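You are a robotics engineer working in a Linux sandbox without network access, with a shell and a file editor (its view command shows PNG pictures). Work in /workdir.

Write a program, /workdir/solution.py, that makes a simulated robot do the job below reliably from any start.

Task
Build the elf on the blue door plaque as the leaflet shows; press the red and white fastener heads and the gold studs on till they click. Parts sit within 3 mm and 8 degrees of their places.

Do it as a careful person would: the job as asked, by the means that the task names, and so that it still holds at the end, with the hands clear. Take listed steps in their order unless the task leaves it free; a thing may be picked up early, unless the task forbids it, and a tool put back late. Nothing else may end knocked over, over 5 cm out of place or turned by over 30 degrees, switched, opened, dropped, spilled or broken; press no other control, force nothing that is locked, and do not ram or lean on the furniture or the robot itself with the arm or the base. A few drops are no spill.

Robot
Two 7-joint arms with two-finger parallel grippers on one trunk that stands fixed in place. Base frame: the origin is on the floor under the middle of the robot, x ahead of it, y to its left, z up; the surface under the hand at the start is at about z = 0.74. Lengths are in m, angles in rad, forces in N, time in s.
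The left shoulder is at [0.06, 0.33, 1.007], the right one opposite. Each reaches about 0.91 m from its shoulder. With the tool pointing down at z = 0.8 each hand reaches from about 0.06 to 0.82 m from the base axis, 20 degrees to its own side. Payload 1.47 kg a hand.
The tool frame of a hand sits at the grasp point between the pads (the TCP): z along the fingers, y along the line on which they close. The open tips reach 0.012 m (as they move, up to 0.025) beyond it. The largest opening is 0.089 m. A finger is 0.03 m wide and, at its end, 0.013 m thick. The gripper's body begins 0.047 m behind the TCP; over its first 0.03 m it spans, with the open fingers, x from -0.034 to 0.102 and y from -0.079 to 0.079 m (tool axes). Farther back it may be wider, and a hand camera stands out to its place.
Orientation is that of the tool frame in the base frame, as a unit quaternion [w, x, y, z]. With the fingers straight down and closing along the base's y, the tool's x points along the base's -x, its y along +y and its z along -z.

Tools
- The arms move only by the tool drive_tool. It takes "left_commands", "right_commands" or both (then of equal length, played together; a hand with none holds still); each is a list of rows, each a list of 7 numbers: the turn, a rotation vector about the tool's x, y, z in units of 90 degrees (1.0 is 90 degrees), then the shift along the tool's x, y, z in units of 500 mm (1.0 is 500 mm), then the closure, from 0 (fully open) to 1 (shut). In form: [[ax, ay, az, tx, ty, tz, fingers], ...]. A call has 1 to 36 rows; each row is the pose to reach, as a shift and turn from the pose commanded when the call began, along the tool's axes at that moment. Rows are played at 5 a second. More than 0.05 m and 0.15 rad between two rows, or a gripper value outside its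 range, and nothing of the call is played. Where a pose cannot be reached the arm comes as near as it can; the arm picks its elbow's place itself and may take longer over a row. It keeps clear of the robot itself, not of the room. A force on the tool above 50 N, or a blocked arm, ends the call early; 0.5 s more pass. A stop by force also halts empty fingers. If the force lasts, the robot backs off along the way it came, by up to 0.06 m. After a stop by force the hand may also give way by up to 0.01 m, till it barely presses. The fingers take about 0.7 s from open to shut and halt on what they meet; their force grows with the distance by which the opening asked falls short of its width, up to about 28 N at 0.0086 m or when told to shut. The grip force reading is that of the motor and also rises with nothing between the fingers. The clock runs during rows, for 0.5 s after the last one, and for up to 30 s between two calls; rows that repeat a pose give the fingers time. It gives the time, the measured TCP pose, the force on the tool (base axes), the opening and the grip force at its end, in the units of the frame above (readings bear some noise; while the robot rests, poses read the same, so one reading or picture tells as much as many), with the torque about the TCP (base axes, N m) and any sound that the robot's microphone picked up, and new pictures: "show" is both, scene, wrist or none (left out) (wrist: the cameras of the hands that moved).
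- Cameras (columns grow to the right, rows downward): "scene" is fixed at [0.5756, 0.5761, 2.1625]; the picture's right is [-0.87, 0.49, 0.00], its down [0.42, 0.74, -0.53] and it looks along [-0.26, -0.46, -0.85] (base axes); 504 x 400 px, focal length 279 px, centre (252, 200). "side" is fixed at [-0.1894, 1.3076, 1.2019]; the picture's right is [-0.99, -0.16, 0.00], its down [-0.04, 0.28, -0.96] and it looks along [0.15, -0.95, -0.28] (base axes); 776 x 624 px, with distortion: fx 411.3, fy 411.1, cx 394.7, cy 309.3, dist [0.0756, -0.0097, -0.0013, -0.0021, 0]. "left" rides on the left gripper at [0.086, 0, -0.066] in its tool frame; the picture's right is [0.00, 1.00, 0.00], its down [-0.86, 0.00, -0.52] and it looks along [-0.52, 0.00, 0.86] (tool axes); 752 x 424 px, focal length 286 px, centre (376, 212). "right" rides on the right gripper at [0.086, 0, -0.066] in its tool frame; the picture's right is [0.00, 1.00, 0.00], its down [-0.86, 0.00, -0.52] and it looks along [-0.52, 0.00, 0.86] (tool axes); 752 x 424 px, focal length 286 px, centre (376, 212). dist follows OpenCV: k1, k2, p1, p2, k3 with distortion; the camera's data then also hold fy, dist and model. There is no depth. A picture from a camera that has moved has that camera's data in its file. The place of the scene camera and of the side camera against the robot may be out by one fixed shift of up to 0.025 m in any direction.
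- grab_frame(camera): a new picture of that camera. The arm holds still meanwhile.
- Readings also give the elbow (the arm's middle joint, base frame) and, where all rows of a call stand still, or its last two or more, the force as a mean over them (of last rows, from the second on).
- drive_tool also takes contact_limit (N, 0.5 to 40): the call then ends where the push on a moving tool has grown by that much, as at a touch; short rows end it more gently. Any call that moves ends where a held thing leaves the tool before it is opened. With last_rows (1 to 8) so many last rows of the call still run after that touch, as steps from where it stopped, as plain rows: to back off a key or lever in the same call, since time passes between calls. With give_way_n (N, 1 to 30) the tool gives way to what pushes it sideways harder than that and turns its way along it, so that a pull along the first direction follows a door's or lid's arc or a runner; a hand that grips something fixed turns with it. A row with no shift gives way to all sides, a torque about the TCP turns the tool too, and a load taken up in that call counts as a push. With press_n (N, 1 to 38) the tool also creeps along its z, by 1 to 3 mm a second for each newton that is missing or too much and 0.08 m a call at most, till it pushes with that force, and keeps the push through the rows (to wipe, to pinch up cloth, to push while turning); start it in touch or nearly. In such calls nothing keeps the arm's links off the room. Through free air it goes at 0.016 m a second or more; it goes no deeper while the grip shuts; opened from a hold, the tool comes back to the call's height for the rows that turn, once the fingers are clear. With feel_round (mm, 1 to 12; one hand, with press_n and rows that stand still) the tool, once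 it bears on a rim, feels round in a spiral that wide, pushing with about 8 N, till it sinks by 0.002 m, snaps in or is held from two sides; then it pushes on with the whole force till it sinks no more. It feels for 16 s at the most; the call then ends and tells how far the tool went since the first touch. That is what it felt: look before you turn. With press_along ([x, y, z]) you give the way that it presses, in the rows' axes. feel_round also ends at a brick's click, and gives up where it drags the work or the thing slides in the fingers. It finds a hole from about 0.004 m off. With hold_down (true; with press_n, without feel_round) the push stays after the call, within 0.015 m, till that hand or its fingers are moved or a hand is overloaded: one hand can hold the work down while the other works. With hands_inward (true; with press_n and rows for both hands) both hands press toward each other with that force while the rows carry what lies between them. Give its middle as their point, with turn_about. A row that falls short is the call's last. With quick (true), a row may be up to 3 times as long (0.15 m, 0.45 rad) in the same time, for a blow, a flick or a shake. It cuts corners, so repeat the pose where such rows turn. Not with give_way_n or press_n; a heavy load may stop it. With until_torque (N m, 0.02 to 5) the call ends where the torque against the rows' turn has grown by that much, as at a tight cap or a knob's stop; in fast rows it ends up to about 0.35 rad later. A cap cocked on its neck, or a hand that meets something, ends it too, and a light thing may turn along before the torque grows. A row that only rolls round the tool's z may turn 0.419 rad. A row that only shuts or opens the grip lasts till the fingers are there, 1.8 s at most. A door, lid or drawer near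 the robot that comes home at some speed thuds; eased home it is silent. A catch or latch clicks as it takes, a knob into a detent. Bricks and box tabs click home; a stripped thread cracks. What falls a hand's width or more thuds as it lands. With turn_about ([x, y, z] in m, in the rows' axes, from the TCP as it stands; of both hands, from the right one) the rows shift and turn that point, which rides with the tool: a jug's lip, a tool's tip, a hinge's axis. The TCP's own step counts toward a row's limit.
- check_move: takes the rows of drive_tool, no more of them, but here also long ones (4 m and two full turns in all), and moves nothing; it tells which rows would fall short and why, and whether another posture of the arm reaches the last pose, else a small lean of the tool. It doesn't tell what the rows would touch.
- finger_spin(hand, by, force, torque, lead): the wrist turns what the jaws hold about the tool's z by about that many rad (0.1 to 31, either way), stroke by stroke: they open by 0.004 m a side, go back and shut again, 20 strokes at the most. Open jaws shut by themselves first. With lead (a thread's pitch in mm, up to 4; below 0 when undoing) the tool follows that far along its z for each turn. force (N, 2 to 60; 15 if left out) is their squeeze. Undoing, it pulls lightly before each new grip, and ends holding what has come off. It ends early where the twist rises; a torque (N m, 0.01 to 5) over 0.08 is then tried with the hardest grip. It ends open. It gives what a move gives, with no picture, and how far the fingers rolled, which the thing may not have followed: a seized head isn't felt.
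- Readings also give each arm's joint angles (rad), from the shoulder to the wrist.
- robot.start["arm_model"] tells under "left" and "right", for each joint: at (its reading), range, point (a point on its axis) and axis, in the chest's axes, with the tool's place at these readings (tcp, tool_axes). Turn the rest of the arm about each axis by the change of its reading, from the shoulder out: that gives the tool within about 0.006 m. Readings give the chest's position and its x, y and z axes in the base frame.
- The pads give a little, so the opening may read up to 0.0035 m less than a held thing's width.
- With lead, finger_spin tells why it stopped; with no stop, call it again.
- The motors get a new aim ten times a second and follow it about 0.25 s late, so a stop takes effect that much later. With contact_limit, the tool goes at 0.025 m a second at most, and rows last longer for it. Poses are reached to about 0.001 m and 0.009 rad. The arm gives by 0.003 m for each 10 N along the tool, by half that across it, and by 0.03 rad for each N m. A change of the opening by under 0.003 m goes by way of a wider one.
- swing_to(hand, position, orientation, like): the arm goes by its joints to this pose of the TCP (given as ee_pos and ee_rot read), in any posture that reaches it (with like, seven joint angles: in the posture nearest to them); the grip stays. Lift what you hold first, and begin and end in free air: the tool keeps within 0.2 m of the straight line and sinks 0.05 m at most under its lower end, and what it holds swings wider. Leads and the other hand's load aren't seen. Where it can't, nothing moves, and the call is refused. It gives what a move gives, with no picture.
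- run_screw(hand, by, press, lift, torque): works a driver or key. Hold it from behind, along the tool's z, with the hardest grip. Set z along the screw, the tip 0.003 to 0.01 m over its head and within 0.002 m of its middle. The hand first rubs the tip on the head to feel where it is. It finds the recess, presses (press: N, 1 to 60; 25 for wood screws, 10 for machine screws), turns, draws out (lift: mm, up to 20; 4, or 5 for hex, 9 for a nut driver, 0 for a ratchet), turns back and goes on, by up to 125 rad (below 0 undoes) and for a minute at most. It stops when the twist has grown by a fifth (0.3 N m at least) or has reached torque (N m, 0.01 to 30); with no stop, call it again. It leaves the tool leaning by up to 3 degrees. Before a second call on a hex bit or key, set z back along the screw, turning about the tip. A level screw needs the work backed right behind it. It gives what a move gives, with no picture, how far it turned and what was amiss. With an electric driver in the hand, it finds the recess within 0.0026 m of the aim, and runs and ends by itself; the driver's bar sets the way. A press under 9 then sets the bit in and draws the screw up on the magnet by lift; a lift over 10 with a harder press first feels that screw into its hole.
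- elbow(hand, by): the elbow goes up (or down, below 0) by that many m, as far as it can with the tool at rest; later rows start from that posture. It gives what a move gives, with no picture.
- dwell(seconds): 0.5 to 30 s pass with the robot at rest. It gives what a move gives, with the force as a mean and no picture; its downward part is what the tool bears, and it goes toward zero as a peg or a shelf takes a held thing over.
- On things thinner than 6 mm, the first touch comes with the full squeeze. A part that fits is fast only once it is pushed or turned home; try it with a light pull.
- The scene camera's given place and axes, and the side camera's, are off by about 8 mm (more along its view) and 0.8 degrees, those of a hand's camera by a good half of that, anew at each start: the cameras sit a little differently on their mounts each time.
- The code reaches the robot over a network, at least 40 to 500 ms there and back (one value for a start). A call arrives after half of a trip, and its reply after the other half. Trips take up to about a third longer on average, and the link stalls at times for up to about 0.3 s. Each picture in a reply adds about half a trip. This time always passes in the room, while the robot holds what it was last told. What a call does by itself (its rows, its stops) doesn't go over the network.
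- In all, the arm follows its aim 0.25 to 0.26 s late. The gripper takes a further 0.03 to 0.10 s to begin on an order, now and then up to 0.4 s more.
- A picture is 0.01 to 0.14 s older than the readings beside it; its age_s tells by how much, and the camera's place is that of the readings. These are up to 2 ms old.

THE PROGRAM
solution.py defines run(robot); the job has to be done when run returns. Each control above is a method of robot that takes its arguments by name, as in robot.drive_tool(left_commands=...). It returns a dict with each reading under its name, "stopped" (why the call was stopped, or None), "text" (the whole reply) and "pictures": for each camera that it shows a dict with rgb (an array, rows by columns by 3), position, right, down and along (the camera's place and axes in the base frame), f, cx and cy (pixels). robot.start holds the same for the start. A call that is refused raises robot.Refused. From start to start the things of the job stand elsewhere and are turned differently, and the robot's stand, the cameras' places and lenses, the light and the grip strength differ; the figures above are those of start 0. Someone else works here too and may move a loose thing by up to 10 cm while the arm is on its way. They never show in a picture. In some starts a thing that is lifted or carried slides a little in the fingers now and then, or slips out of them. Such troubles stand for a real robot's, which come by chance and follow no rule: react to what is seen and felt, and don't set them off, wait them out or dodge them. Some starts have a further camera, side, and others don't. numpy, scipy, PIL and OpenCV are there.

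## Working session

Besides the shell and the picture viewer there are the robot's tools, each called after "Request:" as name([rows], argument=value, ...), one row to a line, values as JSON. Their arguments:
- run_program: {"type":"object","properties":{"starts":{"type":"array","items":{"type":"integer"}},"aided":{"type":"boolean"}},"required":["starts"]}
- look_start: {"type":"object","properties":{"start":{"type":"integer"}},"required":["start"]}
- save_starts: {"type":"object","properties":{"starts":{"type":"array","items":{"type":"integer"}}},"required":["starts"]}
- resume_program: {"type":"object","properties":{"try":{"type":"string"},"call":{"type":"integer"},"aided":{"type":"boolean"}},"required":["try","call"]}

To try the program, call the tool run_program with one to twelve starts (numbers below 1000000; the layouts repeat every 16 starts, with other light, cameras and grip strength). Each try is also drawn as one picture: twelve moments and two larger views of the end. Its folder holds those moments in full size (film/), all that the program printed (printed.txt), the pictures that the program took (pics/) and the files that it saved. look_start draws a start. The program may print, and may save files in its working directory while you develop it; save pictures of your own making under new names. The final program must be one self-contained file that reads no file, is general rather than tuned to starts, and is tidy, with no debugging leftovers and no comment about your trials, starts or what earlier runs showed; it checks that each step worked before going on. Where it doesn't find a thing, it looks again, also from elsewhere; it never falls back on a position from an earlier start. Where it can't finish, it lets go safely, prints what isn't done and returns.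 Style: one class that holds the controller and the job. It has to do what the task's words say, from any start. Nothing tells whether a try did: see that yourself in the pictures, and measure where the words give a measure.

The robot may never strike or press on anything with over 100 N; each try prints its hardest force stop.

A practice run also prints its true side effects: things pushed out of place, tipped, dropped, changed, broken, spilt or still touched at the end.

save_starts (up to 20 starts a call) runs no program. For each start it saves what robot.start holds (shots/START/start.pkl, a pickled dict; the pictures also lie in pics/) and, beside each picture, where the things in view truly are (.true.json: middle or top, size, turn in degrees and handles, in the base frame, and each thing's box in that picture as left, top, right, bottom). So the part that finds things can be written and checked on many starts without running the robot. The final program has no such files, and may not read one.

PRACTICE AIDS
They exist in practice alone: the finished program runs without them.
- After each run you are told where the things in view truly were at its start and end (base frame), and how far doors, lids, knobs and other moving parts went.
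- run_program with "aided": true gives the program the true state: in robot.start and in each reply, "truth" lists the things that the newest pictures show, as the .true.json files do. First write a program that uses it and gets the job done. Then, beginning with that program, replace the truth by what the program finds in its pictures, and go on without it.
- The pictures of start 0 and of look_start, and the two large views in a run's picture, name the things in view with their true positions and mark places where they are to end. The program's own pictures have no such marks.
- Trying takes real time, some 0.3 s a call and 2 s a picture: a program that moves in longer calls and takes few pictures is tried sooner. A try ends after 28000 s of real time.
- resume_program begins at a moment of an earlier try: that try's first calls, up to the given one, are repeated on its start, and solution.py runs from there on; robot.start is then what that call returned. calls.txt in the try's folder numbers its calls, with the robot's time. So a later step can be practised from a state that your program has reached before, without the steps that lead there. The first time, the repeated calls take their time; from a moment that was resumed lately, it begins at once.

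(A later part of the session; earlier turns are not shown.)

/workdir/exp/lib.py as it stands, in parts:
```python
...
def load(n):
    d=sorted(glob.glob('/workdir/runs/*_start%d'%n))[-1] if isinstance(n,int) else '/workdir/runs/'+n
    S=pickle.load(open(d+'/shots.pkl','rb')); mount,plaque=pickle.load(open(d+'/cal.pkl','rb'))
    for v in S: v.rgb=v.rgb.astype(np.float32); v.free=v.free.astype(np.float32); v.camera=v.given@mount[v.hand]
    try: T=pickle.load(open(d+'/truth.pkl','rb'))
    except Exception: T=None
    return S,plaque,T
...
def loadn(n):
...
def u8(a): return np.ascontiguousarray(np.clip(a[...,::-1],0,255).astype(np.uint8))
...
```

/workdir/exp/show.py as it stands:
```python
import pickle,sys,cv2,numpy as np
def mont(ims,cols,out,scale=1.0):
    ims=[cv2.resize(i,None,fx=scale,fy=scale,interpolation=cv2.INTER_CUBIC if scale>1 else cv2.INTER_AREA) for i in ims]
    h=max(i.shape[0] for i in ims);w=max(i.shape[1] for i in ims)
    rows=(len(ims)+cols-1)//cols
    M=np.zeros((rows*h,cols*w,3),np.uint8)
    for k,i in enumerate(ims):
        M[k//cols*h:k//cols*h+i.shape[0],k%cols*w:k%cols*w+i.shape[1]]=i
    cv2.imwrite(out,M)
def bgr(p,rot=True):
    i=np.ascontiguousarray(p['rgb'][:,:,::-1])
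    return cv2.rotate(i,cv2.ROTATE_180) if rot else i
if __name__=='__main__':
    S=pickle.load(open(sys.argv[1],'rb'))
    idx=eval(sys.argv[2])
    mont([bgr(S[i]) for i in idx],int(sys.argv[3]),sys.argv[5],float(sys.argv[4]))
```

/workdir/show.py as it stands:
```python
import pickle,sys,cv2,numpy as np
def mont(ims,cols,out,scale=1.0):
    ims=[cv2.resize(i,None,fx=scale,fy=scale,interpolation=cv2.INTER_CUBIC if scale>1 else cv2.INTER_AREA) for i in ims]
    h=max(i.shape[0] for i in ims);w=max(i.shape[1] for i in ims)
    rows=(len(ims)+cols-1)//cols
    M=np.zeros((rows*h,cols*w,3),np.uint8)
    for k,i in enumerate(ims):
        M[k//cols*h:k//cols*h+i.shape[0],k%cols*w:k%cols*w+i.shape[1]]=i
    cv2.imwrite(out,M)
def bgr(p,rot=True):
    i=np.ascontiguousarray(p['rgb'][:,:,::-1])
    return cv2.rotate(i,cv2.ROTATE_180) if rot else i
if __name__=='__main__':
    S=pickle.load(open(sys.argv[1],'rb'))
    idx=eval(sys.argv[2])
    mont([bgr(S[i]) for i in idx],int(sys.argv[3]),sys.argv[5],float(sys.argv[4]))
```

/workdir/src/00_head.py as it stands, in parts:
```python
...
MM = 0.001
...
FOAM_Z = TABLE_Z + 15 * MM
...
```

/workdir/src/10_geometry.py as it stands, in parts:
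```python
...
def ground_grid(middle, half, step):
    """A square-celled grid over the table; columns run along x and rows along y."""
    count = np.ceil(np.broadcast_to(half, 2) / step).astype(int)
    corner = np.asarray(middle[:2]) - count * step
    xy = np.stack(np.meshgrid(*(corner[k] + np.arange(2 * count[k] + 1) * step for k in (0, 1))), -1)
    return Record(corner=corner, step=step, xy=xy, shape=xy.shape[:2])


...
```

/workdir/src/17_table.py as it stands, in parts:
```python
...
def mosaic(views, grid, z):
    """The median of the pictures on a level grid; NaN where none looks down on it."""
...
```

```bash
cd /workdir && cat src/15_caps.py src/17_table.py
```

```text
# ---------------------------------------------------------------- caps: the fastener heads and the studs

# A cap's frame is in its middle, with z toward the dome. These points span its body.
CAP_BODY = np.vstack([np.c_[circle((0, 0), radius, 24), np.full(24, height)]
                      for radius, height in ((7, -5.5), (7, 1.5), (6, 3.4), (3.8, 4.9), (1, 5.5))]) * MM
CAPS = {colour: Record(kind=colour, name=name, middle=np.zeros(2), outline=circle((0, 0), CAP_RADIUS), knob=None)
        for colour, name in (("red", "red fastener head"), ("white", "white fastener head"), ("gold", "gold stud"))}


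def edge_field(view, blur):
    """Each pixel's edge direction as a doubled angle, of length 1 where the edge stands well out of the grain."""
    smooth = cv2.GaussianBlur(np.log(view.rgb + 30), (0, 0), blur)
    gx, gy = (cv2.Sobel(smooth, cv2.CV_32F, *order) for order in ((1, 0), (0, 1)))
    power = (gx ** 2 + gy ** 2).sum(-1)
    field = np.dstack([(gx ** 2 - gy ** 2).sum(-1), 2 * (gx * gy).sum(-1)])
    return field * (view.free / (power + 12 * np.percentile(power[::4, ::4], 35) + 1e-3))[..., None]


def across_sight(view, points):
    """Pixel steps for one metre in two directions across the line of sight to each point."""
    sight = unit(points - view.camera[:3, 3])
    first = unit(np.cross(sight, view.camera[:3, 1]))
    return [(project(view, points + MM * way) - project(view, points)) / MM for way in (first, np.cross(sight, first))]


def roundness(view, field, points):
    """How well the picture's edges follow a cap-sized ring round each point, from -1 to 1."""
    middle, (first, second) = project(view, points), across_sight(view, points)
    total = 0
    for cos, sin in heading(np.arange(20) * 18 * DEG):
        way = cos * first + sin * second
        angle = np.arctan2(way[..., 1], way[..., 0])
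        total += np.max([(sample(field, middle + way * radius) * heading(2 * angle)).sum(-1)
                         for radius in (CAP_RADIUS - 0.3 * MM, CAP_RADIUS + 0.9 * MM)], 0)
    return total / 20


def cap_tones(view, point, rings=((2, 6), (3.5, 12), (5, 18))):
    """The picture's colours on rings round a point; each ring is a radius in mm and a count."""
    first, second = across_sight(view, point)
    spots = np.vstack([circle((0, 0), radius * MM, count) for radius, count in rings])
    return sample(view.rgb, project(view, point) + spots[:, :1] * first + spots[:, 1:] * second)


def cap_colour(tones):
    red, yellow = tint(tones).T
    if np.percentile(red, 70) > max(0.11, 1.5 * np.median(yellow)):
        return "red"
    if np.percentile(yellow, 65) > 0.135 and np.median(red) > 0.03:
        return "gold"
    if np.percentile(abs(yellow), 35) < 0.045 and abs(np.median(red)) < 0.06 and np.percentile(tones, 65) > 125:
        return "white"
    return None


def spot_caps(view, middle, half, level):
    """Round things of a cap's size and colour in a stretch of the table, taken to lie at this height."""
    grid = ground_grid(middle, half, 1.5 * MM)
    points = np.dstack([grid.xy, np.full(grid.shape, level)]).astype(np.float32)
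    usable = (sample(view.free, project(view, points)) > 0.9) & (unit(points - view.camera[:3, 3])[..., 2] < -0.6)
    if not usable.any():
        return []
    score = np.zeros(grid.shape, np.float32)
    score[usable] = roundness(view, edge_field(view, 0.7 * MM * view.f / (view.camera[2, 3] - level)), points[usable])
    score = cv2.GaussianBlur(score, (0, 0), 0.6)
    peaks = (score > 0.5) & (score == cv2.dilate(score, disc(6)))
    spots = [Record(place=place.astype(float), score=value, colour=cap_colour(cap_tones(view, place)), view=view)
             for place, value in zip(points[peaks], score[peaks])]
    return [spot for spot in spots if spot.colour]


def cap_edges(view, cap, reach):
    """Points on the rim of a cap's picture: outward normal, how far out the nearest edge lies along it, and weight."""
    hull = cv2.convexHull(np.float32(project(view, apply(cap, CAP_BODY))))[:, 0].astype(float)
    ring = np.vstack([hull, hull[:1]])
    along = np.r_[0, np.cumsum(np.linalg.norm(np.diff(ring, axis=0), axis=1))]
    behind, spots, ahead = (np.stack([np.interp((np.arange(48) + d) % 48 / 48 * along[-1], along, ring[:, k])
                                      for k in (0, 1)], 1) for d in (-0.5, 0, 0.5))
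    normals = unit(ahead - behind) @ np.array([[0, -1], [1, 0]])
    normals *= np.sign(((spots - spots.mean(0)) * normals).sum())
    steps = np.arange(-reach - 1, reach + 1.1, 0.25)
    line = spots[:, None] + normals[:, None] * steps[:, None]
    profile = np.sqrt(sum(sample(view.rgb, line + side * (ahead - behind)[:, None]) for side in (-0.35, 0, 0.35)) / 3)
    slope = np.linalg.norm(profile[:, 6:] - profile[:, :-6], axis=-1)
    steps = steps[3:-3]
    peak = np.argmax(slope * (1 - 0.3 * (steps / reach) ** 2), 1)
    top = slope.max(1)
    weight = top ** 2 / (top ** 2 + 0.6 ** 2) * (sample(view.free, spots) > 0.9)
    return Record(normals=normals, level=(spots * normals).sum(1) + steps[peak], offset=steps[peak], weight=weight)


def fit_cap(views, guess, spread=(0.005, 0.005, 0.005, 0.02, 0.02), reaches=(4, 3, 2, 1.5)):
    """Refine a cap's pose on its rim. spread is how far the guess may be out, in the cap's frame."""
    trust, state = 1 / np.array(spread), np.zeros(5)

    def at(values):
        return guess @ nudge(np.r_[values, 0])

    def residuals(values, seen):
        body = apply(at(values), CAP_BODY)
        return np.concatenate([(project(view, body) @ edge.normals.T).max(0) - edge.level
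                               for view, edge in zip(views, seen)])

    for reach in reaches:
        seen = [cap_edges(view, at(state), reach) for view in views]
        error, strength = residuals(state, seen), np.concatenate([edge.weight for edge in seen])
        slopes = np.stack([(residuals(state + step * axis, seen) - error) / step
                           for step, axis in zip((1e-4, 1e-4, 1e-4, 0.02, 0.02), np.eye(5))], 1)
        change = np.zeros(5)
        for _ in range(4):
            weight = strength / (1 + ((error + slopes @ change) / (0.35 * reach)) ** 2) ** 2 / (0.6 * reach) ** 2
            normal = slopes.T @ (slopes * weight[:, None]) + np.diag(trust ** 2)
            change = -np.linalg.solve(normal, slopes.T @ (error * weight) + trust ** 2 * state)
        state += change
    seen = [cap_edges(view, at(state), 2.5) for view in views]
    score = np.mean([edge.weight * np.exp(-(edge.offset / 0.8) ** 2) for edge in seen])
    return Record(pose=at(state), score=score)


def hole_darkness(view, point):
    """How much darker than its surroundings a spot of a cap is, from 0 to 1."""
    inner, outer = (cap_tones(view, point, rings).max(1) for rings in (((0, 1), (1.1, 6)), ((4.6, 12),)))
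    return 1 - np.median(inner) / np.percentile(outer, 30)


# ---------------------------------------------------------------- what lies on the table

DRAWINGS = [make_drawing(kind, mirrored) for kind, mirrored in (
    ("head", False), ("tunic", False), ("boot", False), ("boot", True), ("hand", False), ("hand", True),
    ("thigh", False), ("sleeve", False))]


def place_of(thing):
    return apply(thing.pose, thing.shape.middle)


def covers(thing, point, margin=0.0):
    """Whether a point lies over or under a thing, seen from above."""
    outline = apply(thing.pose, thing.shape.outline)[:, :2] / MM
    return cv2.pointPolygonTest(np.float32(outline), tuple(map(float, point[:2] / MM)), True) > -margin / MM


def sees(view, point, steepness=0.5):
    return sample(view.free, project(view, point)) > 0.9 and unit(point - view.camera[:3, 3])[2] < -steepness


def fit_in_space(views, first, fit):
    """Carry a fit from one picture over to all that see the part; its depth is sought along the line of sight."""
    others = [view for view in views if view is not first and sees(view, place_of(fit))]
    views = [first] + sorted(others, key=lambda view: np.linalg.norm(place_of(fit) - view.camera[:3, 3]))[:2]
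    sight = place_of(fit) - first.camera[:3, 3]
    slid = [moved(fit.pose, sight * (z - place_of(fit)[2]) / sight[2]) for z in TABLE_Z + np.arange(4, 32, 3) * MM]
    hits = [sum(edge_offsets(view, fit.shape, part, 2).found.sum() for view in views) for part in slid]
    joint = fit_print(views, fit.shape, slid[np.argmax(hits)] if others else fit.pose)
    return joint if joint.score > 0.7 * fit.score else fit


def paint_spots(view):
    """Where the picture shows patches of the parts' red or green: place and area of each."""
    colour = tint(view.rgb)[..., 0]
    spots = []
    for mask in (colour > 0.2, colour < -0.07):
        mask = cv2.morphologyEx(np.uint8(mask & (view.free > 0)), cv2.MORPH_OPEN, disc(1))
        _, _, boxes, middles = cv2.connectedComponentsWithStats(mask)
        places = on_level(view, middles[1:], PLAQUE_Z)
        depths = apply(inv(view.camera), places)[:, 2]
        areas = boxes[1:, 4] * (depths / view.f) ** 2 * depths / (view.camera[2, 3] - PLAQUE_Z)
        spots += [(place, area) for place, area in zip(places, areas) if 260 * MM ** 2 < area < 0.012]
    return spots


def find_parts(views, wanted, middle, half, known):
    """Flat parts in a stretch of the table, other than the known ones. wanted lists a drawing for each."""
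    spots = [(np.linalg.norm(place - view.camera[:3, 3]), place, area, view) for view in views
             for place, area in paint_spots(view) if (abs(place - middle)[:2] < half).all() and sees(view, place)]
    fits = []
    for _, place, area, view in sorted(spots, key=lambda spot: spot[0]):
        taken = known + [fit for fit in fits if fit.score > 0.85]
        if any(covers(thing, place, 4 * MM) for thing in taken):
            continue
        left = [drawing for drawing in DRAWINGS if sum(shape is drawing for shape in wanted)
                > sum(fit.shape is drawing and fit.score > 0.85 for fit in fits) and area < 1.3 * drawing.area]
        matches = [match_print(view, drawing, place, drawing.reach * 0.75, PLAQUE_Z, taken) for drawing in left]
        tries = [fit_print([view], match.shape, match.pose) for match in matches if match.misfit < 0.17]
        tries = [fit for fit in tries if fit.score > 0.55 and fit.visible > 0.6]
        if tries:
            best = max(tries, key=lambda fit: fit.score)
            fits.append(Record(shape=best.shape, pose=fit_in_space(views, view, best).pose, score=best.score))
    found = []
    for fit in sorted(fits, key=lambda fit: -fit.score):
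        spare = sum(shape is fit.shape for shape in wanted) > sum(other.shape is fit.shape for other in found)
        if spare and fit.score > 0.6 and not any(covers(other, place_of(fit)) for other in found):
            found.append(fit)
    return found


def find_caps(views, middle, half, parts, plaque, leaflet):
    """Caps in a stretch of the table, the surest first; they are taken to stand upright."""
    level = BOARD_Z + 3 * MM
    fittings = apply(plaque, np.array([(side * x, y, z / 2) for x, y, z in PEGS.values() for side in (-1, 1)]
                                      + [(-3, y, 11) for y in range(66, 135, 10)]) * MM)
    groups = []
    for spot in sorted((spot for view in views for spot in spot_caps(view, middle, half, level)),
                       key=lambda spot: -spot.score):
        pixel = project(spot.view, spot.place)
        if (abs(apply(inv(plaque), on_level(spot.view, pixel, PLAQUE_Z + 5 * MM))[:2]) < PLAQUE_HALF).all():
            spot.place = on_level(spot.view, pixel, PLAQUE_Z + CAP_HEIGHT / 2)
        printed = any(covers(part, on_level(spot.view, pixel, place_of(part)[2] + height), margin)
                      for part in parts for height, margin in ((0, 2 * MM), (8 * MM, -8 * MM)))
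        if printed or np.linalg.norm(fittings - spot.place, axis=1).min() < 0.016 \
                or apply(inv(leaflet), spot.place)[0] > -4 * MM:
            continue
        near = [group for group in groups if np.linalg.norm(group[0].place - spot.place) < 11 * MM]
        (near[0] if near else groups.append([]) or groups[-1]).append(spot)
    caps = []
    for group in groups:
        place = np.mean([spot.place for spot in group], 0)
        caps.append(Record(shape=CAPS[group[0].colour], pose=pose(None, place), score=group[0].score))
    return caps


def mosaic(views, grid, z):
    """The median of the pictures on a level grid; NaN where none looks down on it."""
    layers = []
    for view in views:
        rgb, seen = from_above(view, grid, z)
        seen &= np.linalg.norm(grid.xy - view.camera[:2, 3], axis=-1) < 1.3 * (view.camera[2, 3] - z)
        layers.append(np.where(seen[..., None], rgb, np.nan))
    layers = np.sort(layers, 0)
    count = (~np.isnan(layers)).sum(0, keepdims=True)
    return np.take_along_axis(layers, count // 2, 0)[0]


def patches(mask, grid, least):
    """The outlines of a mask's patches that are at least this many square metres large."""
    contours = cv2.findContours(mask.astype(np.uint8), cv2.RETR_EXTERNAL, cv2.CHAIN_APPROX_SIMPLE)[0]
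    return [contour[:, 0] * grid.step + grid.corner for contour in contours
            if cv2.contourArea(contour) * grid.step ** 2 > least]


def find_boards(views, plaque):
    """The corners of the wooden boards beside the plaque."""
    boards = []
    for side in (-1, 1):
        grid = ground_grid(plaque[:3, 3] + (0, side * 0.31, 0), (0.24, 0.2), 1.5 * MM)
        yellow = np.nan_to_num(tint(mosaic(views, grid, BOARD_Z))[..., 1])
        wood = np.median(yellow[yellow > 0.05]) if (yellow > 0.05).any() else 1.0
        mask = cv2.morphologyEx(np.uint8(abs(yellow - wood) < 0.42 * wood), cv2.MORPH_OPEN, disc(3))
        points = grid.xy[mask > 0]
        # Each side lies where the count of wooden cells falls off most sharply.
        best = (0,)
        for yaw in np.arange(-20, 20, 0.25) * DEG:
            axes = flat_pose(0, 0, 0, yaw)[:2, :2]
            sharpness, limits = 0, []
            for along in ((points - grid.xy.mean((0, 1))) @ axes).T:
                counts = np.histogram(along, 400, (-0.3, 0.3))[0]
                rise = np.convolve(counts, (1, 1, 1, -1, -1, -1), "same")
                first = rise[:180].argmax()
                last = first + 150 + rise[first + 150:first + 240].argmin()
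                sharpness += rise[first] - rise[last]
                limits.append(np.array([first, last]) * 1.5 * MM - 0.3)
            if sharpness > best[0]:
                best = (sharpness, np.array([(limits[0][i], limits[1][j]) for i, j in ((0, 0), (0, 1), (1, 1), (1, 0))])
                        @ axes.T + grid.xy.mean((0, 1)))
        boards += best[1:]
    return boards


def find_leaflet(views, plaque):
    """The pose of the leaflet's foot, the first long straight edge behind the plaque; its x points backward."""
    grid = ground_grid(plaque[:3, 3] + (0.26, 0, 0), (0.09, 0.15), 1.5 * MM)
    shade = cv2.GaussianBlur(np.log(mosaic(views, grid, TABLE_Z).mean(-1) + 30), (0, 0), 0.8, sigmaY=3)
    slope = np.clip(np.nan_to_num(abs(np.gradient(shade, axis=1))), 0, 0.03)
    feet = [flat_pose(plaque[0, 3] + ahead, plaque[1, 3], TABLE_Z, yaw)
            for ahead in np.arange(0.2, 0.33, 1.5 * MM) for yaw in np.arange(-10, 10.1, 0.5) * DEG]
    line = np.c_[np.zeros(60), np.linspace(-0.145, 0.145, 60)]
    strength = np.percentile(sample(slope, cells(grid, [apply(foot, line) for foot in feet])), 25, axis=1)
    first = np.argmax(strength >= 0.6 * strength.max())
    return feet[first + strength[first:first + 160].argmax()]
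```

```bash
cd /workdir && cat src/20_arm.py src/40_controller.py; cat exp/common.py exp/dbg.py exp/lib.py exp/e7.py exp/d3.py build.py py
```

```text
# ---------------------------------------------------------------- the arms

def outward(hand, places):
    """The yaw that has the camera on the side away from the shoulder; the wrist's last joint is centred there."""
    places = np.asarray(places)
    return np.arctan2(places[..., 1] - SIDE[hand] * SHOULDER[1], places[..., 0] - SHOULDER[0]) + np.pi


def unwound_angles(hand, tool):
    """Yaw, tilt and roll, with the yaw inside the range of the wrist's last joint."""
    angles, middle = tool_angles(tool), outward(hand, tool[:3, 3])
    angles[0] = middle + wrap(angles[0] - middle)
    return angles


def path(hand, stations, step):
    """Poses in short steps through the stations, the first left out."""
    poses = []
    for start, end in zip(stations, stations[1:]):
        angles, turn = unwound_angles(hand, start), unwound_angles(hand, end) - unwound_angles(hand, start)
        shift = end[:3, 3] - start[:3, 3]
        count = int(np.ceil(max(np.linalg.norm(shift) / step, np.linalg.norm(turn) / 0.13) - 1e-6))
        poses += [pose(tool_turn(*(angles + share * turn)), start[:3, 3] + share * shift)
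                  for share in np.arange(1, count + 1) / max(count, 1)]
    return poses or [stations[-1]]


def row_for(start, target, closure):
    six = as_six(inv(start) @ target)
    return [*(six[3:] / (np.pi / 2)).tolist(), *(six[:3] / 0.5).tolist(), closure]


def arm_shape(hand, tools):
    """How the arm stands at these tool poses with its elbow up: shoulder to wrist, the wrist's bend and its twist."""
    along = tools[..., :3, 2]
    flange = tools[..., :3, 3] - 0.247 * along - SHOULDER * (1, SIDE[hand], 1)
    forearm = unit(flange)
    for _ in range(3):
        across = unit(forearm - along * (forearm * along).sum(-1, keepdims=True))
        wrist = flange - 0.076 * across
        span = np.linalg.norm(wrist, axis=-1)
        droop = np.arccos(np.clip((0.3512 ** 2 + span ** 2 - 0.2977 ** 2) / (2 * 0.3512 * span), -1, 1))
        slope = (np.arcsin(wrist[..., 2] / span) - droop - 12.75 * DEG)[..., None]
        level = unit(wrist[..., :2])
        forearm = np.concatenate([level * np.cos(slope), np.sin(slope)], -1)
    above = np.concatenate([-level * np.sin(slope), np.cos(slope)], -1)
    bend = np.arccos((forearm * along).sum(-1))
    # A tool that points above the forearm's line gets there only by way of the straight wrist.
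    bend = np.where(-(along * above).sum(-1) < -0.5 * np.sin(bend), -bend, bend)
    twist = np.arctan2((across * tools[..., :3, 1]).sum(-1), (across * tools[..., :3, 0]).sum(-1))
    return Record(span=span, bend=bend, twist=twist, bearing=np.arctan2(level[..., 1], level[..., 0]))


def strain(hand, tools):
    """0 for a pose that the arm takes with ease, rising to 1 at its limits."""
    arm = arm_shape(hand, tools)
    yaw = wrap(np.arctan2(-tools[..., 0, 1], tools[..., 1, 1]) - outward(hand, tools[..., :3, 3]))
    return np.max([(arm.span - 0.60) / (REACH - 0.60), (0.24 - arm.span) / 0.04, (0.5 - arm.bend) / 0.25,
                   (np.maximum(abs(arm.twist), abs(yaw)) - 2.0) / 0.7, np.zeros_like(yaw)], 0)


def aim_camera(target, distance, yaw, tilt, off=0.0):
    """The tool pose whose camera sees a point from this distance, by the angle off toward the fingers."""
    turn = tool_turn(yaw, tilt)
    sight = np.array([-np.sin(CAMERA_SLANT - off), 0, np.cos(CAMERA_SLANT - off)])
    return pose(turn, np.asarray(target) - turn @ (CAMERA_PLACE + distance * sight))


def camera_pose(hand, target, distance, turn, tilt):
    """The easy pose from which the camera sees a point nearly as wished; turn counts from the outward yaw."""
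    options = [(turn + more, lean) for more in np.arange(-2, 2.1, 0.2) for lean in np.arange(-20, 56, 3) * DEG]
    tools = np.array([aim_camera(target, distance, outward(hand, target) + yaw, lean) for yaw, lean in options])
    costs = [0.25 * abs(yaw - turn) + 1.5 * abs(lean - tilt) for yaw, lean in options]
    load = strain(hand, tools)
    return tools[np.argmin(costs + 0.3 * load + 10 * (load > 0.9))]


def fit_mount(sightings, level=None):
    """The camera's offset on its mount and the plaque's pose that explain all sightings, and their scatter in px."""
    rough = sightings[0][1].pose
    start = flat_pose(*rough[:3, 3], yaw_of(rough))

    def residuals(values):
        plaque = start @ nudge(values[6:])
        errors = [(project(Record(camera=view.given @ nudge(values), f=view.f, centre=view.centre),
                           apply(plaque, seen.points)) - seen.pixels).ravel() for view, seen in sightings]
        touch = [] if level is None else [(plaque[2, 3] - level) / (0.1 * MM)]
        return np.concatenate(errors + [values[:6] / 0.01, touch])

    fit = least_squares(residuals, np.zeros(12), x_scale=MM, loss="soft_l1", f_scale=1.0)
    return nudge(fit.x), start @ nudge(fit.x[6:]), np.sqrt(np.mean(fit.fun ** 2))


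# ---------------------------------------------------------------- the robot and its job

class Trouble(Exception):
    """A step didn't go as planned and has to be tried anew."""


class ElfBuilder:
    def __init__(self, robot):
        self.robot = robot
        self.reply = robot.start
        self.opening = {hand: FULL_OPENING for hand in SIDE}
        self.mount = {hand: np.eye(4) for hand in SIDE}
        self.shift = {hand: np.zeros(3) for hand in SIDE}
        self.gain = {hand: np.ones(3, np.float32) for hand in SIDE}
        self.parked = set()
        self.plaque = None

    # ------------------------------------------------------------ moving

    def tool(self, hand):
        """The tool's measured pose, in the frame that both arms agree on."""
        w, x, y, z = self.reply[hand + "_ee_rot"]
        return pose(Rotation.from_quat((x, y, z, w)).as_matrix(), self.reply[hand + "_ee_pos"] + self.shift[hand])

    def width(self, hand):
        return self.reply[hand + "_gripper_width"]

    def force(self, hand):
        return np.array(self.reply[hand + "_force"])

    def drive(self, hand, poses, opening=None, **options):
        """Play these poses as rows. Tells whether the arm went all the way."""
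        if opening is not None:
            self.opening[hand] = opening
        closure = float(np.clip(1 - self.opening[hand] / FULL_OPENING, 0, 1))
        start = self.tool(hand)
        for first in range(0, len(poses), 20):
            batch = poses[first:first + 20]
            rows = [row_for(start, target, closure) for target in batch]
            self.reply = self.robot.drive_tool(**{hand + "_commands": rows}, **options)
            if self.reply["stopped"] or "out of reach" in self.reply["text"]:
                return False
            start = batch[-1]
        return True

    def move(self, hand, *targets, opening=None, step=0.045, rest=1, **options):
        poses = path(hand, (self.tool(hand),) + targets, step)
        return self.drive(hand, poses + poses[-1:] * rest, opening, **options)

    def ease(self, hand, target, step=4 * MM, **options):
        """A short move under force control, which also lands closer to its aim than a plain one."""
        return self.move(hand, target, step=step, **{"give_way_n": 15, **options})

    def set_opening(self, hand, opening):
        self.drive(hand, [self.tool(hand)] * 2, opening)

    def joints(self, hand):
        return np.array(self.reply[hand + "_joint angles"])

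    def raise_elbow(self, hand):
        """Swing in place to the posture with the elbow up, from which no joint's end is near."""
        tool = self.tool(hand)
        self.move(hand, raised(tool, max(SWING_Z - tool[2, 3], 0)))
        tool = self.tool(hand)
        arm, joints = arm_shape(hand, tool), self.joints(hand)
        like = np.array([-SIDE[hand] * arm.bearing, 0.2, 0, joints[3], 0, abs(arm.bend), SIDE[hand] * arm.twist])
        x, y, z, w = Rotation.from_matrix(tool[:3, :3]).as_quat()
        self.reply = self.robot.swing_to(hand=hand, position=(tool[:3, 3] - self.shift[hand]).tolist(),
                                         orientation=[w, x, y, z], like=like.tolist())

    def travel(self, hand, target, **options):
        """Go through free air to a pose, by way of the higher of the two ends."""
        self.parked.discard(hand)
        for _ in range(3):
            tool = self.tool(hand)
            top = max(tool[2, 3], target[2, 3])
            arrived = self.move(hand, raised(tool, top - tool[2, 3]), raised(target, top - target[2, 3]), target,
                                **options)
            if arrived and (abs(self.joints(hand)) < EASY_JOINTS).all():
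                return
            self.raise_elbow(hand)
        raise Trouble(f"the {hand} arm doesn't get to its place")

    def park(self, hand):
        if hand not in self.parked:
            place = PARKING * (1, SIDE[hand], 1)
            self.travel(hand, pose(tool_turn(outward(hand, place), 0), place))
            self.parked.add(hand)

    # ------------------------------------------------------------ looking

    def view_from(self, hand, picture):
        axes = Rotation.from_matrix(np.stack([picture[name] for name in ("right", "down", "along")], 1)).as_matrix()
        given = pose(axes, picture["position"] + self.shift[hand])
        view = Record(hand=hand, rgb=picture["rgb"] * self.gain[hand], f=picture["f"], given=given,
                      centre=np.array([picture["cx"], picture["cy"]]) - 0.5, camera=given @ self.mount[hand],
                      tool=self.tool(hand), opening=self.width(hand))
        view.free = free_mask(view)
        return view

    def look(self, hand):
        return self.view_from(hand, self.robot.grab_frame(camera=hand)["pictures"][hand])

    def look_from(self, hand, tool):
        self.park(OTHER[hand])
        self.travel(hand, tool, rest=2, opening=FULL_OPENING)
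        return self.look(hand)

    def look_at(self, hand, target, distance, turn=0.0, tilt=CAMERA_SLANT):
        return self.look_from(hand, camera_pose(hand, target, distance, turn, tilt))

    def look_closely(self, hand, target, distance):
        """Two pictures of a spot, from left and right of it."""
        tool = camera_pose(hand, target, distance, 0.0, 24 * DEG)
        return [self.look_from(hand, moved(tool, side * 0.05 * tool[:3, 1])) for side in (-1, 1)]

    def find_plaque(self, views=()):
        """The plaque's pose, from these pictures or else from new ones."""
        fresh = (self.look_at(hand, np.array([x, y, PLAQUE_Z]), 0.32) for x, y in PLAQUE_SEARCH for hand in SIDE)
        for view in chain(views, fresh):
            seen = plaque_from_flakes(view)
            if seen:
                return flat_pose(*seen.pose[:2, 3], PLAQUE_Z, yaw_of(seen.pose))
        raise Trouble("the plaque isn't to be seen")

    def calibrate(self, hand):
        """Find on the plaque how the hand's camera sits on its mount and renders colours, and the arm's offset."""
        views = [self.look_at(hand, self.plaque[:3, 3], distance, turn, tilt * DEG) for distance, turn, tilt in (
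            (0.3, 0, 31), (0.25, -1.3, 10), (0.22, 0, 0), (0.25, 1.3, 10), (0.22, 0, 42))]
        plaque, scatter = self.plaque, np.inf
        for slack in (30 * MM, 6 * MM):
            sightings = [(view, seen) for view in views if (seen := plaque_from_flakes(view, plaque, slack))]
            if len(sightings) < 4:
                break
            self.mount[hand], plaque, scatter = fit_mount(sightings)
            for view in views:
                view.camera = view.given @ self.mount[hand]
        if scatter > 0.6:
            raise Trouble(f"the {hand} camera's pictures of the plaque don't agree")
        if not self.shift[OTHER[hand]].any():
            self.plaque = flat_pose(*plaque[:2, 3], PLAQUE_Z, yaw_of(plaque))
        shift = self.plaque[:3, 3] - plaque[:3, 3]
        spots = apply(plaque, circle((0, -0.005), 0.012, 8))
        gain = np.float32(PLAQUE_BLUE / np.median([sample(view.rgb, project(view, spots)) for view in views], (0, 1)))
        self.shift[hand] += shift
        self.gain[hand] *= gain
        for view in views:
            view.rgb, view.camera = view.rgb * gain, moved(view.camera, shift)
        return views

    def sweep(self, hand, spots, distance, turn=0.0):
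        """Pictures of spots on the hand's side of the table, given from the plaque's middle."""
        return [self.look_at(hand, self.plaque[:3, 3] + (x, SIDE[hand] * y, 0), distance, turn) for x, y in spots]
DR={(k,m):make_drawing(k,m) for k in PRINTS for m in((False,True) if k in('hand','boot') else (False,))}
def seat(kind,side):
    f=np.array([side,1])
    if kind in('sleeve','thigh'):
        a,c=[np.array(PEGS[n][:2])*f*MM for n in(('shoulder','elbow') if kind=='sleeve' else ('hip','knee'))]
        return flat_pose(*(a+c)/2,THICK,np.arctan2(*(c-a)[::-1]))
    return flat_pose(*DR[kind,side<0].origin,2*THICK if kind!='head' else 0.0168,0)
def setup(robot,hands):
    b=X(robot); rough=plaque_from_flakes(b.view_from('right',robot.start['pictures']['right'])).pose
    for h in SIDE: b.park(h)
    for h in hands:
        b.tag='cal'; S,sc=b.calibrate(h,rough); print(h,len(S),'scatter %.2f'%sc,as_six(b.mount[h])*K6,as_six(b.plaque[h])*K6)
        if h!=hands[-1]: b.park(h)
    return b
def close_look(b,h,d,c):
    b.tag=d.kind; c=np.array([c[0],c[1],0.752])
    vs=[b.look_at(h,c,0.2,0,31*DEG)]
    m=match_print(vs[0],d,c,0.04,0.753); f=fit_print(vs,d,m[0][1]); c=apply(f.pose,d.middle)
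    vs.append(b.look_at(h,c,0.17,0,0)); f=fit_print(vs,d,f.pose)
    print(d.name,'misfit %.2f score %.2f'%(m[0][0],f.score),as_six(f.pose)*K6,'slope %.1f'%(slope_of(f.pose)/DEG)); return f.pose
def grasp_pose(point,yaw,tilt,width,depth):
    """tool in the part's frame; lowest finger corner at z=-depth over point"""
    R=tool_turn(yaw,tilt); corner=np.array([-np.sign(tilt)*(PAD_HALF-0.003),0,tip_depth(width)])
    low=tip_depth(width)*np.cos(tilt)+PAD_HALF*abs(np.sin(tilt))
    p=np.array([point[0],point[1],0])-R@corner; p[2]=low-depth
    return pose(R,p)
def pick(b,h,T,width,margin=0.012):
    b.move(h,raised(b.tool(h),0.0),raised(T,0.05),opening=width+margin); b.ease(h,raised(T,0.012),step=0.01); b.say(h,'above',raised(T,0.012))
    b.ease(h,T,step=0.002,contact_limit=3); b.say(h,'down',T)
    b.set_opening(h,0); b.say(h,'shut',T); G=b.tool(h)
    b.move(h,raised(G,0.05),step=0.015); b.say(h,'lifted'); return G
def place(b,h,d,held,S,tip=0.0177,give=2,off=(0,0)):
    P=b.plaque[h]; up=tip+THICK-S[2,3]
    T=raised(P@S,up+0.008)@inv(held)
    b.move(h,raised(T,0.04),T,rest=2); b.tag='hover'; v=b.look(h)
    f=fit_print([v],d,v.tool@held,spread=(.004,.004,.0007,.05,.05,.2)); pl=plaque_from_flakes(v,P)
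    print('in hand',as_six(inv(held)@inv(v.tool)@f.pose)*K6,'score %.2f vis %.2f'%(f.score,f.visible),'plaque',pl and (as_six(inv(P)@pl.pose)*K6,len(pl.points)))
    held=inv(v.tool)@f.pose
    T=moved(P@S,(off[0],off[1],0))@inv(held)
    for i in range(2): b.ease(h,raised(T,up+0.002)); b.say(h,'aim',raised(T,up+0.002))
    b.ease(h,raised(T,0.001),step=0.002,contact_limit=6,give_way_n=give); b.say(h,'insert',T)
    b.tag='in'; b.look(h)
    b.set_opening(h,b.width(h)+0.007); b.say(h,'open',T); b.move(h,raised(b.tool(h),0.05),step=0.015)
    b.tag='after'; v=b.look(h); f=fit_print([v],d,P@S); print('after',as_six(inv(P@S)@f.pose)*K6,'score %.2f'%f.score)
def best_yaw(h,part,S,cands,tilt):
    out=[]
    for yaw in cands:
        g=pose(tool_turn(yaw,tilt)); out.append((max(abs(unwound_angles(h,A@g)[0]-SIDE[h]*READY_YAW) for A in(part,S)),yaw))
    return min(out)[1]
import pickle, time
np.set_printoptions(precision=2,suppress=True,linewidth=200)
K6=np.array([1e3,1e3,1e3,57.3,57.3,57.3])
def extra(r): return [l for l in r['text'].split('\n') if l and not l.startswith(('t:','left_','right_','chest','truth','right joints','left joints'))]
class X(ElfBuilder):
    shots=[]; tag=''
    def look(s,h):
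        r=s.robot.grab_frame(camera=h); s.truth=r.get('truth'); v=s.view_from(h,r['pictures'][h]); v.tag=s.tag; w=Record(**vars(v)); w.gain=s.gain[h].copy(); w.shift=s.shift[h].copy(); w.rgb=np.round(v.rgb/w.gain).astype(np.uint8); w.free=None; w.truth=s.truth; w.t=s.reply['t']; s.shots.append(w); return v
    def save(s): pickle.dump(s.shots,open('shots.pkl','wb')); pickle.dump(dict(mount=s.mount,shift=s.shift,gain=s.gain,plaque=s.plaque,**{k:getattr(s,k,None) for k in('boards','leaflet')}),open('state.pkl','wb'))
    def say(s,h,tag='',T=None):
        e='' if T is None else 'err %s'%(np.r_[s.tool(h)[:3,3]-T[:3,3],Rotation.from_matrix(s.tool(h)[:3,:3]@T[:3,:3].T).as_rotvec()]*K6)
        print(tag,'t%.1f'%s.reply['t'],s.tool(h)[:3,3]*1e3,e,'F',s.force(h),'w %.1f %.0fN'%(s.width(h)*1e3,s.reply[h+'_gripper_force']),(s.reply['stopped'] or '')[:70],[l for l in extra(s.reply) if l!=s.reply['stopped']][:3] or '')
def truth(robot,name): return [t for t in robot.start['truth'] if name in t['name']]
import glob,pickle,time
exec(''.join(open(f).read() for f in sorted(glob.glob('/workdir/src/*.py')) if int(f.split('/')[-1][:2])<40))
np.set_printoptions(precision=2,suppress=True,linewidth=200)
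def oldview(p,he):
    M=np.stack([p['right'],p['down'],p['along']],1); U,_,Vt=np.linalg.svd(M)
    v=Record(rgb=p['rgb'].astype(np.float32),f=p['f'],centre=np.array([p['cx'],p['cy']])-.5,camera=pose(U@Vt,p['position'])@nudge(he),tool=pose(p['tcp'][1],p['tcp'][0]),opening=p.get('width',.089))
    v.free=free_mask(v); return v
def draw(v,fits=(),scale=1,box=None):
    im=np.clip(v.rgb[...,::-1],0,255).astype(np.uint8).copy()
    for c in cv2.findContours((v.free>.5).astype(np.uint8),cv2.RETR_LIST,cv2.CHAIN_APPROX_NONE)[0]: cv2.polylines(im,[c],True,(0,255,255))
    im=cv2.resize(im,None,fx=scale,fy=scale,interpolation=cv2.INTER_CUBIC)
    for d,T in fits:
        e=edge_offsets(v,d,T,2)
        for u,ok in zip((project(v,apply(T,d.points))+.5)*scale-.5,e.found&(abs(e.offset)<.9)): cv2.circle(im,tuple(np.int32(np.clip(u,-1e4,1e4)+.5)),max(scale//2-1,0),(255,0,0) if ok else (255,0,255),-1)
    if box is not None:
        c=np.int32(np.clip(box[0],box[1],np.array(v.rgb.shape[1::-1])-box[1])*scale); r=box[1]*scale; im=im[c[1]-r:c[1]+r,c[0]-r:c[0]+r]
    return im
import sys; sys.path.insert(0,"/workdir/exp")
from show import mont
def load(n):
    d=sorted(glob.glob('/workdir/runs/*_start%d'%n))[-1] if isinstance(n,int) else '/workdir/runs/'+n
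    S=pickle.load(open(d+'/shots.pkl','rb')); mount,plaque=pickle.load(open(d+'/cal.pkl','rb'))
    for v in S: v.rgb=v.rgb.astype(np.float32); v.free=v.free.astype(np.float32); v.camera=v.given@mount[v.hand]
    try: T=pickle.load(open(d+'/truth.pkl','rb'))
    except Exception: T=None
    return S,plaque,T
K6=np.array([1e3,1e3,1e3,57.3,57.3,57.3])
def loadn(n):
    S,P,T=load(n)
    if not hasattr(S[0],'gain'):
      for h in P:
        cs=[]
        for v in S:
            if v.tag=='cal' and v.hand==h:
                u=project(v,apply(P[h],np.array([(0,0),(0,-20),(15,-10),(-15,10),(0,20),(-20,-20)])*MM)); ok=sample(v.free,u)>.9
                if ok.any(): cs.append(np.median(sample(cv2.blur(v.rgb,(3,3)),u)[ok],0))
        g=np.float32((105,122,159))/np.median(cs,0)
        for v in S:
            if v.hand==h:
                v.rgb=v.rgb*np.float32(g); d=(P['left'][:3,3]+P['right'][:3,3])/2; d[2]=PLAQUE_Z; d=d-P[h][:3,3]; v.camera=moved(v.camera,d); v.tool=moved(v.tool,d)
      d=(P['left'][:3,3]+P['right'][:3,3])/2; P={h:flat_pose(d[0],d[1],PLAQUE_Z,yaw_of(P[h])) for h in P}
    return S,P,T
def u8(a): return np.ascontiguousarray(np.clip(a[...,::-1],0,255).astype(np.uint8))
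def load2(n):
    d=sorted(glob.glob('/workdir/runs/*_start%d'%n))[-1] if isinstance(n,int) else '/workdir/runs/'+n
    S=pickle.load(open(d+'/shots.pkl','rb')); st=Record(**pickle.load(open(d+'/state.pkl','rb'))); st.dir=d
    class L:
        tags=[v.tag for v in S]; raw=S
        def __len__(s): return len(S)
        def __getitem__(s,i):
            v=Record(**vars(S[i])); h=v.hand; v.rgb=v.rgb*st.gain[h]; dl=st.shift[h]-v.shift; v.camera=moved(v.given@st.mount[h],dl); v.tool=moved(v.tool,dl); v.free=free_mask(v); return v
        def of(s,*tags): return [s[i] for i,t in enumerate(s.tags) if t in tags]
    return L(),st
def run(robot):
    b=X(robot); views=[b.view_from(h,robot.start['pictures'][h]) for h in SIDE]
    for h in SIDE: b.raise_elbow(h)
    re=b.raise_elbow
    def f(h): j=b.joints(h); re(h); print('SWING',j,b.joints(h))
    b.raise_elbow=f
    try:
        b.plaque=b.find_plaque(views); h='right'
        b.tag='cal'; V=b.calibrate(h); b.tag='survey'; W=b.sweep(h,((.12,.22),(.12,.46),(-.11,.46),(-.11,.22)),0.28)
        p=b.plaque[:3,3]; b.leaflet=find_leaflet(V+W,b.plaque)
        F=find_parts(W,DRAWINGS+DRAWINGS[-2:],p+[.03,0,0],(.3,.64),[]); C=find_caps(W+V[:1],p+[.03,-.24,0],(.28,.33),F,b.plaque,b.leaflet)
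        print([f.shape.name for f in F],' '.join('%s%.2f'%(c.shape.kind[0],c.score) for c in C)); out=[]
        for c in C[:11]:
            b.tag='cap'; out.append((c.shape.kind,place_of(c),len(b.shots))); b.look_closely(h,place_of(c),0.16)
        pickle.dump(out,open('caps.pkl','wb'))
    finally: b.save()
exec(open('exp/lib.py').read())
R={**pickle.load(open('exp/found16.pkl','rb')),**pickle.load(open('exp/found24.pkl','rb'))}
acc={}; g=ground_grid((0,0),(.038,.022),.2*MM)
for n in range(16,31):
    S,P,T=loadn(n); cnt={}
    for nm,Tp in R[n][0]:
        if nm not in('sleeve','thigh'): continue
        d=[d for d in DRAWINGS if d.name==nm][0]; c=Tp[:3,3]; L=[t for t in T if nm in t['name']]; j=int(np.argmin([np.linalg.norm(t['centre']-c) for t in L])); t=L[j]
        if abs(wrap(yaw_of(Tp)-t['yaw']*DEG))>1.57: Tp=Tp@flat_pose(0,0,0,np.pi)
        for v in S:
            if v.tag=='survey' and sees(v,c,.8):
                f=fit_print([v],d,Tp)
                if f.score>.9 and f.visible>.98: acc.setdefault((nm,j),[]).append(cv2.remap(v.rgb,project(v,apply(f.pose,g.xy)).astype(np.float32),None,cv2.INTER_CUBIC))
ims=[]
for k in sorted(acc):
    m=np.mean(acc[k],0); print(k,len(acc[k])); ims+=[u8(m),u8(128+4*(m-m[::-1,::-1]))]
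mont(ims,4,'v/a.png')
"""python3 build.py [experiment.py] -> solution.py"""
import sys,glob
s=''.join(open(f).read() for f in sorted(glob.glob('/workdir/src/*.py')))
for f in sys.argv[1:]: s+='\n\n'+open(f).read()
open('/workdir/solution.py','w').write(s); compile(s,'s','exec'); print(len(s.split('\n')),'lines')
#!/bin/bash
# bounded python
ulimit -v 2600000; export OMP_NUM_THREADS=1 OPENBLAS_NUM_THREADS=1; exec timeout ${T:-300} python3 -u "$@"
```

```bash
cd /workdir && sed -i "s#d=sorted(glob.glob('/workdir/runs/\*_start%d'%n))\[-1\] if isinstance(n,int) else '/workdir/runs/'+n\n    S=pickle.load(open(d+'/shots.pkl','rb')); mount##" exp/lib.py && python3 - <<'E'
s=open('/workdir/exp/lib.py').read()
s=s.replace("""def load(n):
    d=sorted(glob.glob('/workdir/runs/*_start%d'%n))[-1]""","""def load(n):
    d=sorted(glob.glob('/workdir/runs/01[012]_start%d'%n))[-1]""")
open('/workdir/exp/lib.py','w').write(s)
E
./py exp/d3.py
```

```text
('sleeve', 0) 23
('sleeve', 1) 26
('thigh', 0) 18
('thigh', 1) 24
```

View /workdir/start0/pics/000_scene.png

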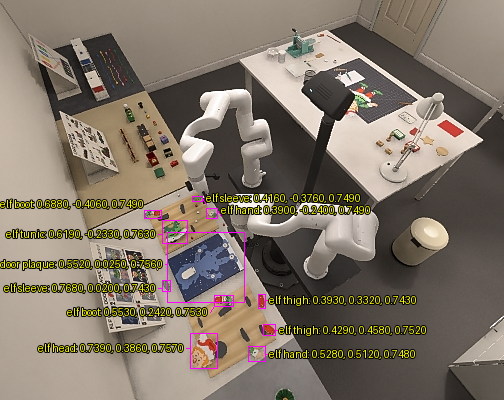

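View /workdir/v/a.png

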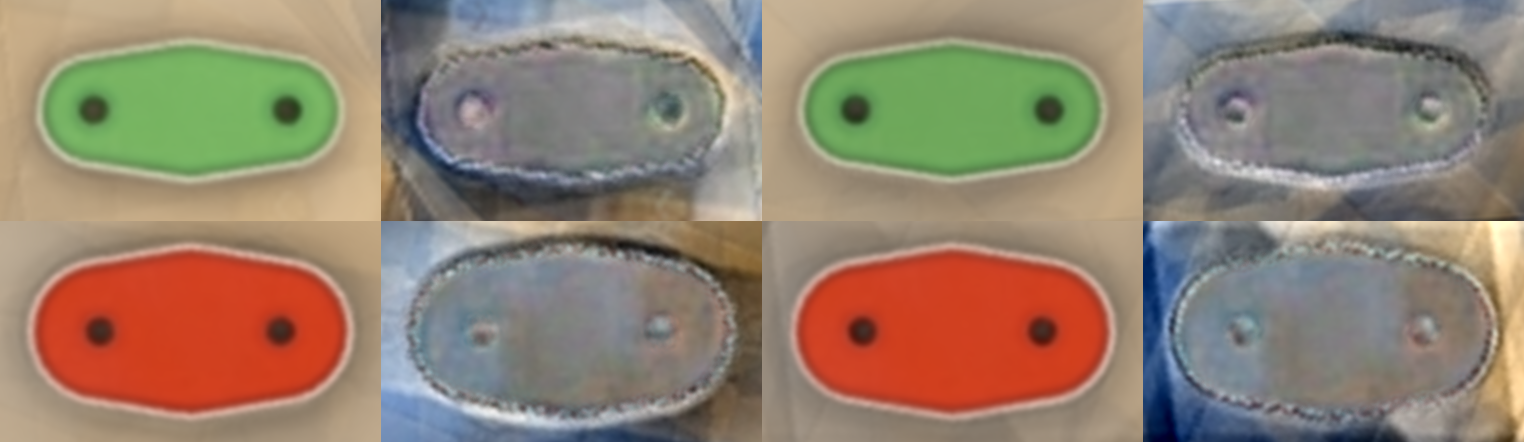

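```bash
cd /workdir && cat exp/show.py && cat > exp/m1.py <<'E'
exec(open('exp/lib.py').read())
ims=[]
for n in map(int,sys.argv[1:]):
    S,P,T=loadn(n); p=P['left']
    g=ground_grid(p[:3,3]+(.02,0,0),(.3,.6),1*MM)
    m=np.nan_to_num(mosaic([v for v in S],g,FOAM_Z-4*MM))
    ims.append(np.ascontiguousarray(u8(m).transpose(1,0,2)[::-1,::-1]))
mont(ims,1,'v/a.png')
E
./py exp/m1.py 16 19
```

```text
import pickle,sys,cv2,numpy as np
def mont(ims,cols,out,scale=1.0):
    ims=[cv2.resize(i,None,fx=scale,fy=scale,interpolation=cv2.INTER_CUBIC if scale>1 else cv2.INTER_AREA) for i in ims]
    h=max(i.shape[0] for i in ims);w=max(i.shape[1] for i in ims)
    rows=(len(ims)+cols-1)//cols
    M=np.zeros((rows*h,cols*w,3),np.uint8)
    for k,i in enumerate(ims):
        M[k//cols*h:k//cols*h+i.shape[0],k%cols*w:k%cols*w+i.shape[1]]=i
    cv2.imwrite(out,M)
def bgr(p,rot=True):
    i=np.ascontiguousarray(p['rgb'][:,:,::-1])
    return cv2.rotate(i,cv2.ROTATE_180) if rot else i
if __name__=='__main__':
    S=pickle.load(open(sys.argv[1],'rb'))
    idx=eval(sys.argv[2])
    mont([bgr(S[i]) for i in idx],int(sys.argv[3]),sys.argv[5],float(sys.argv[4]))
```

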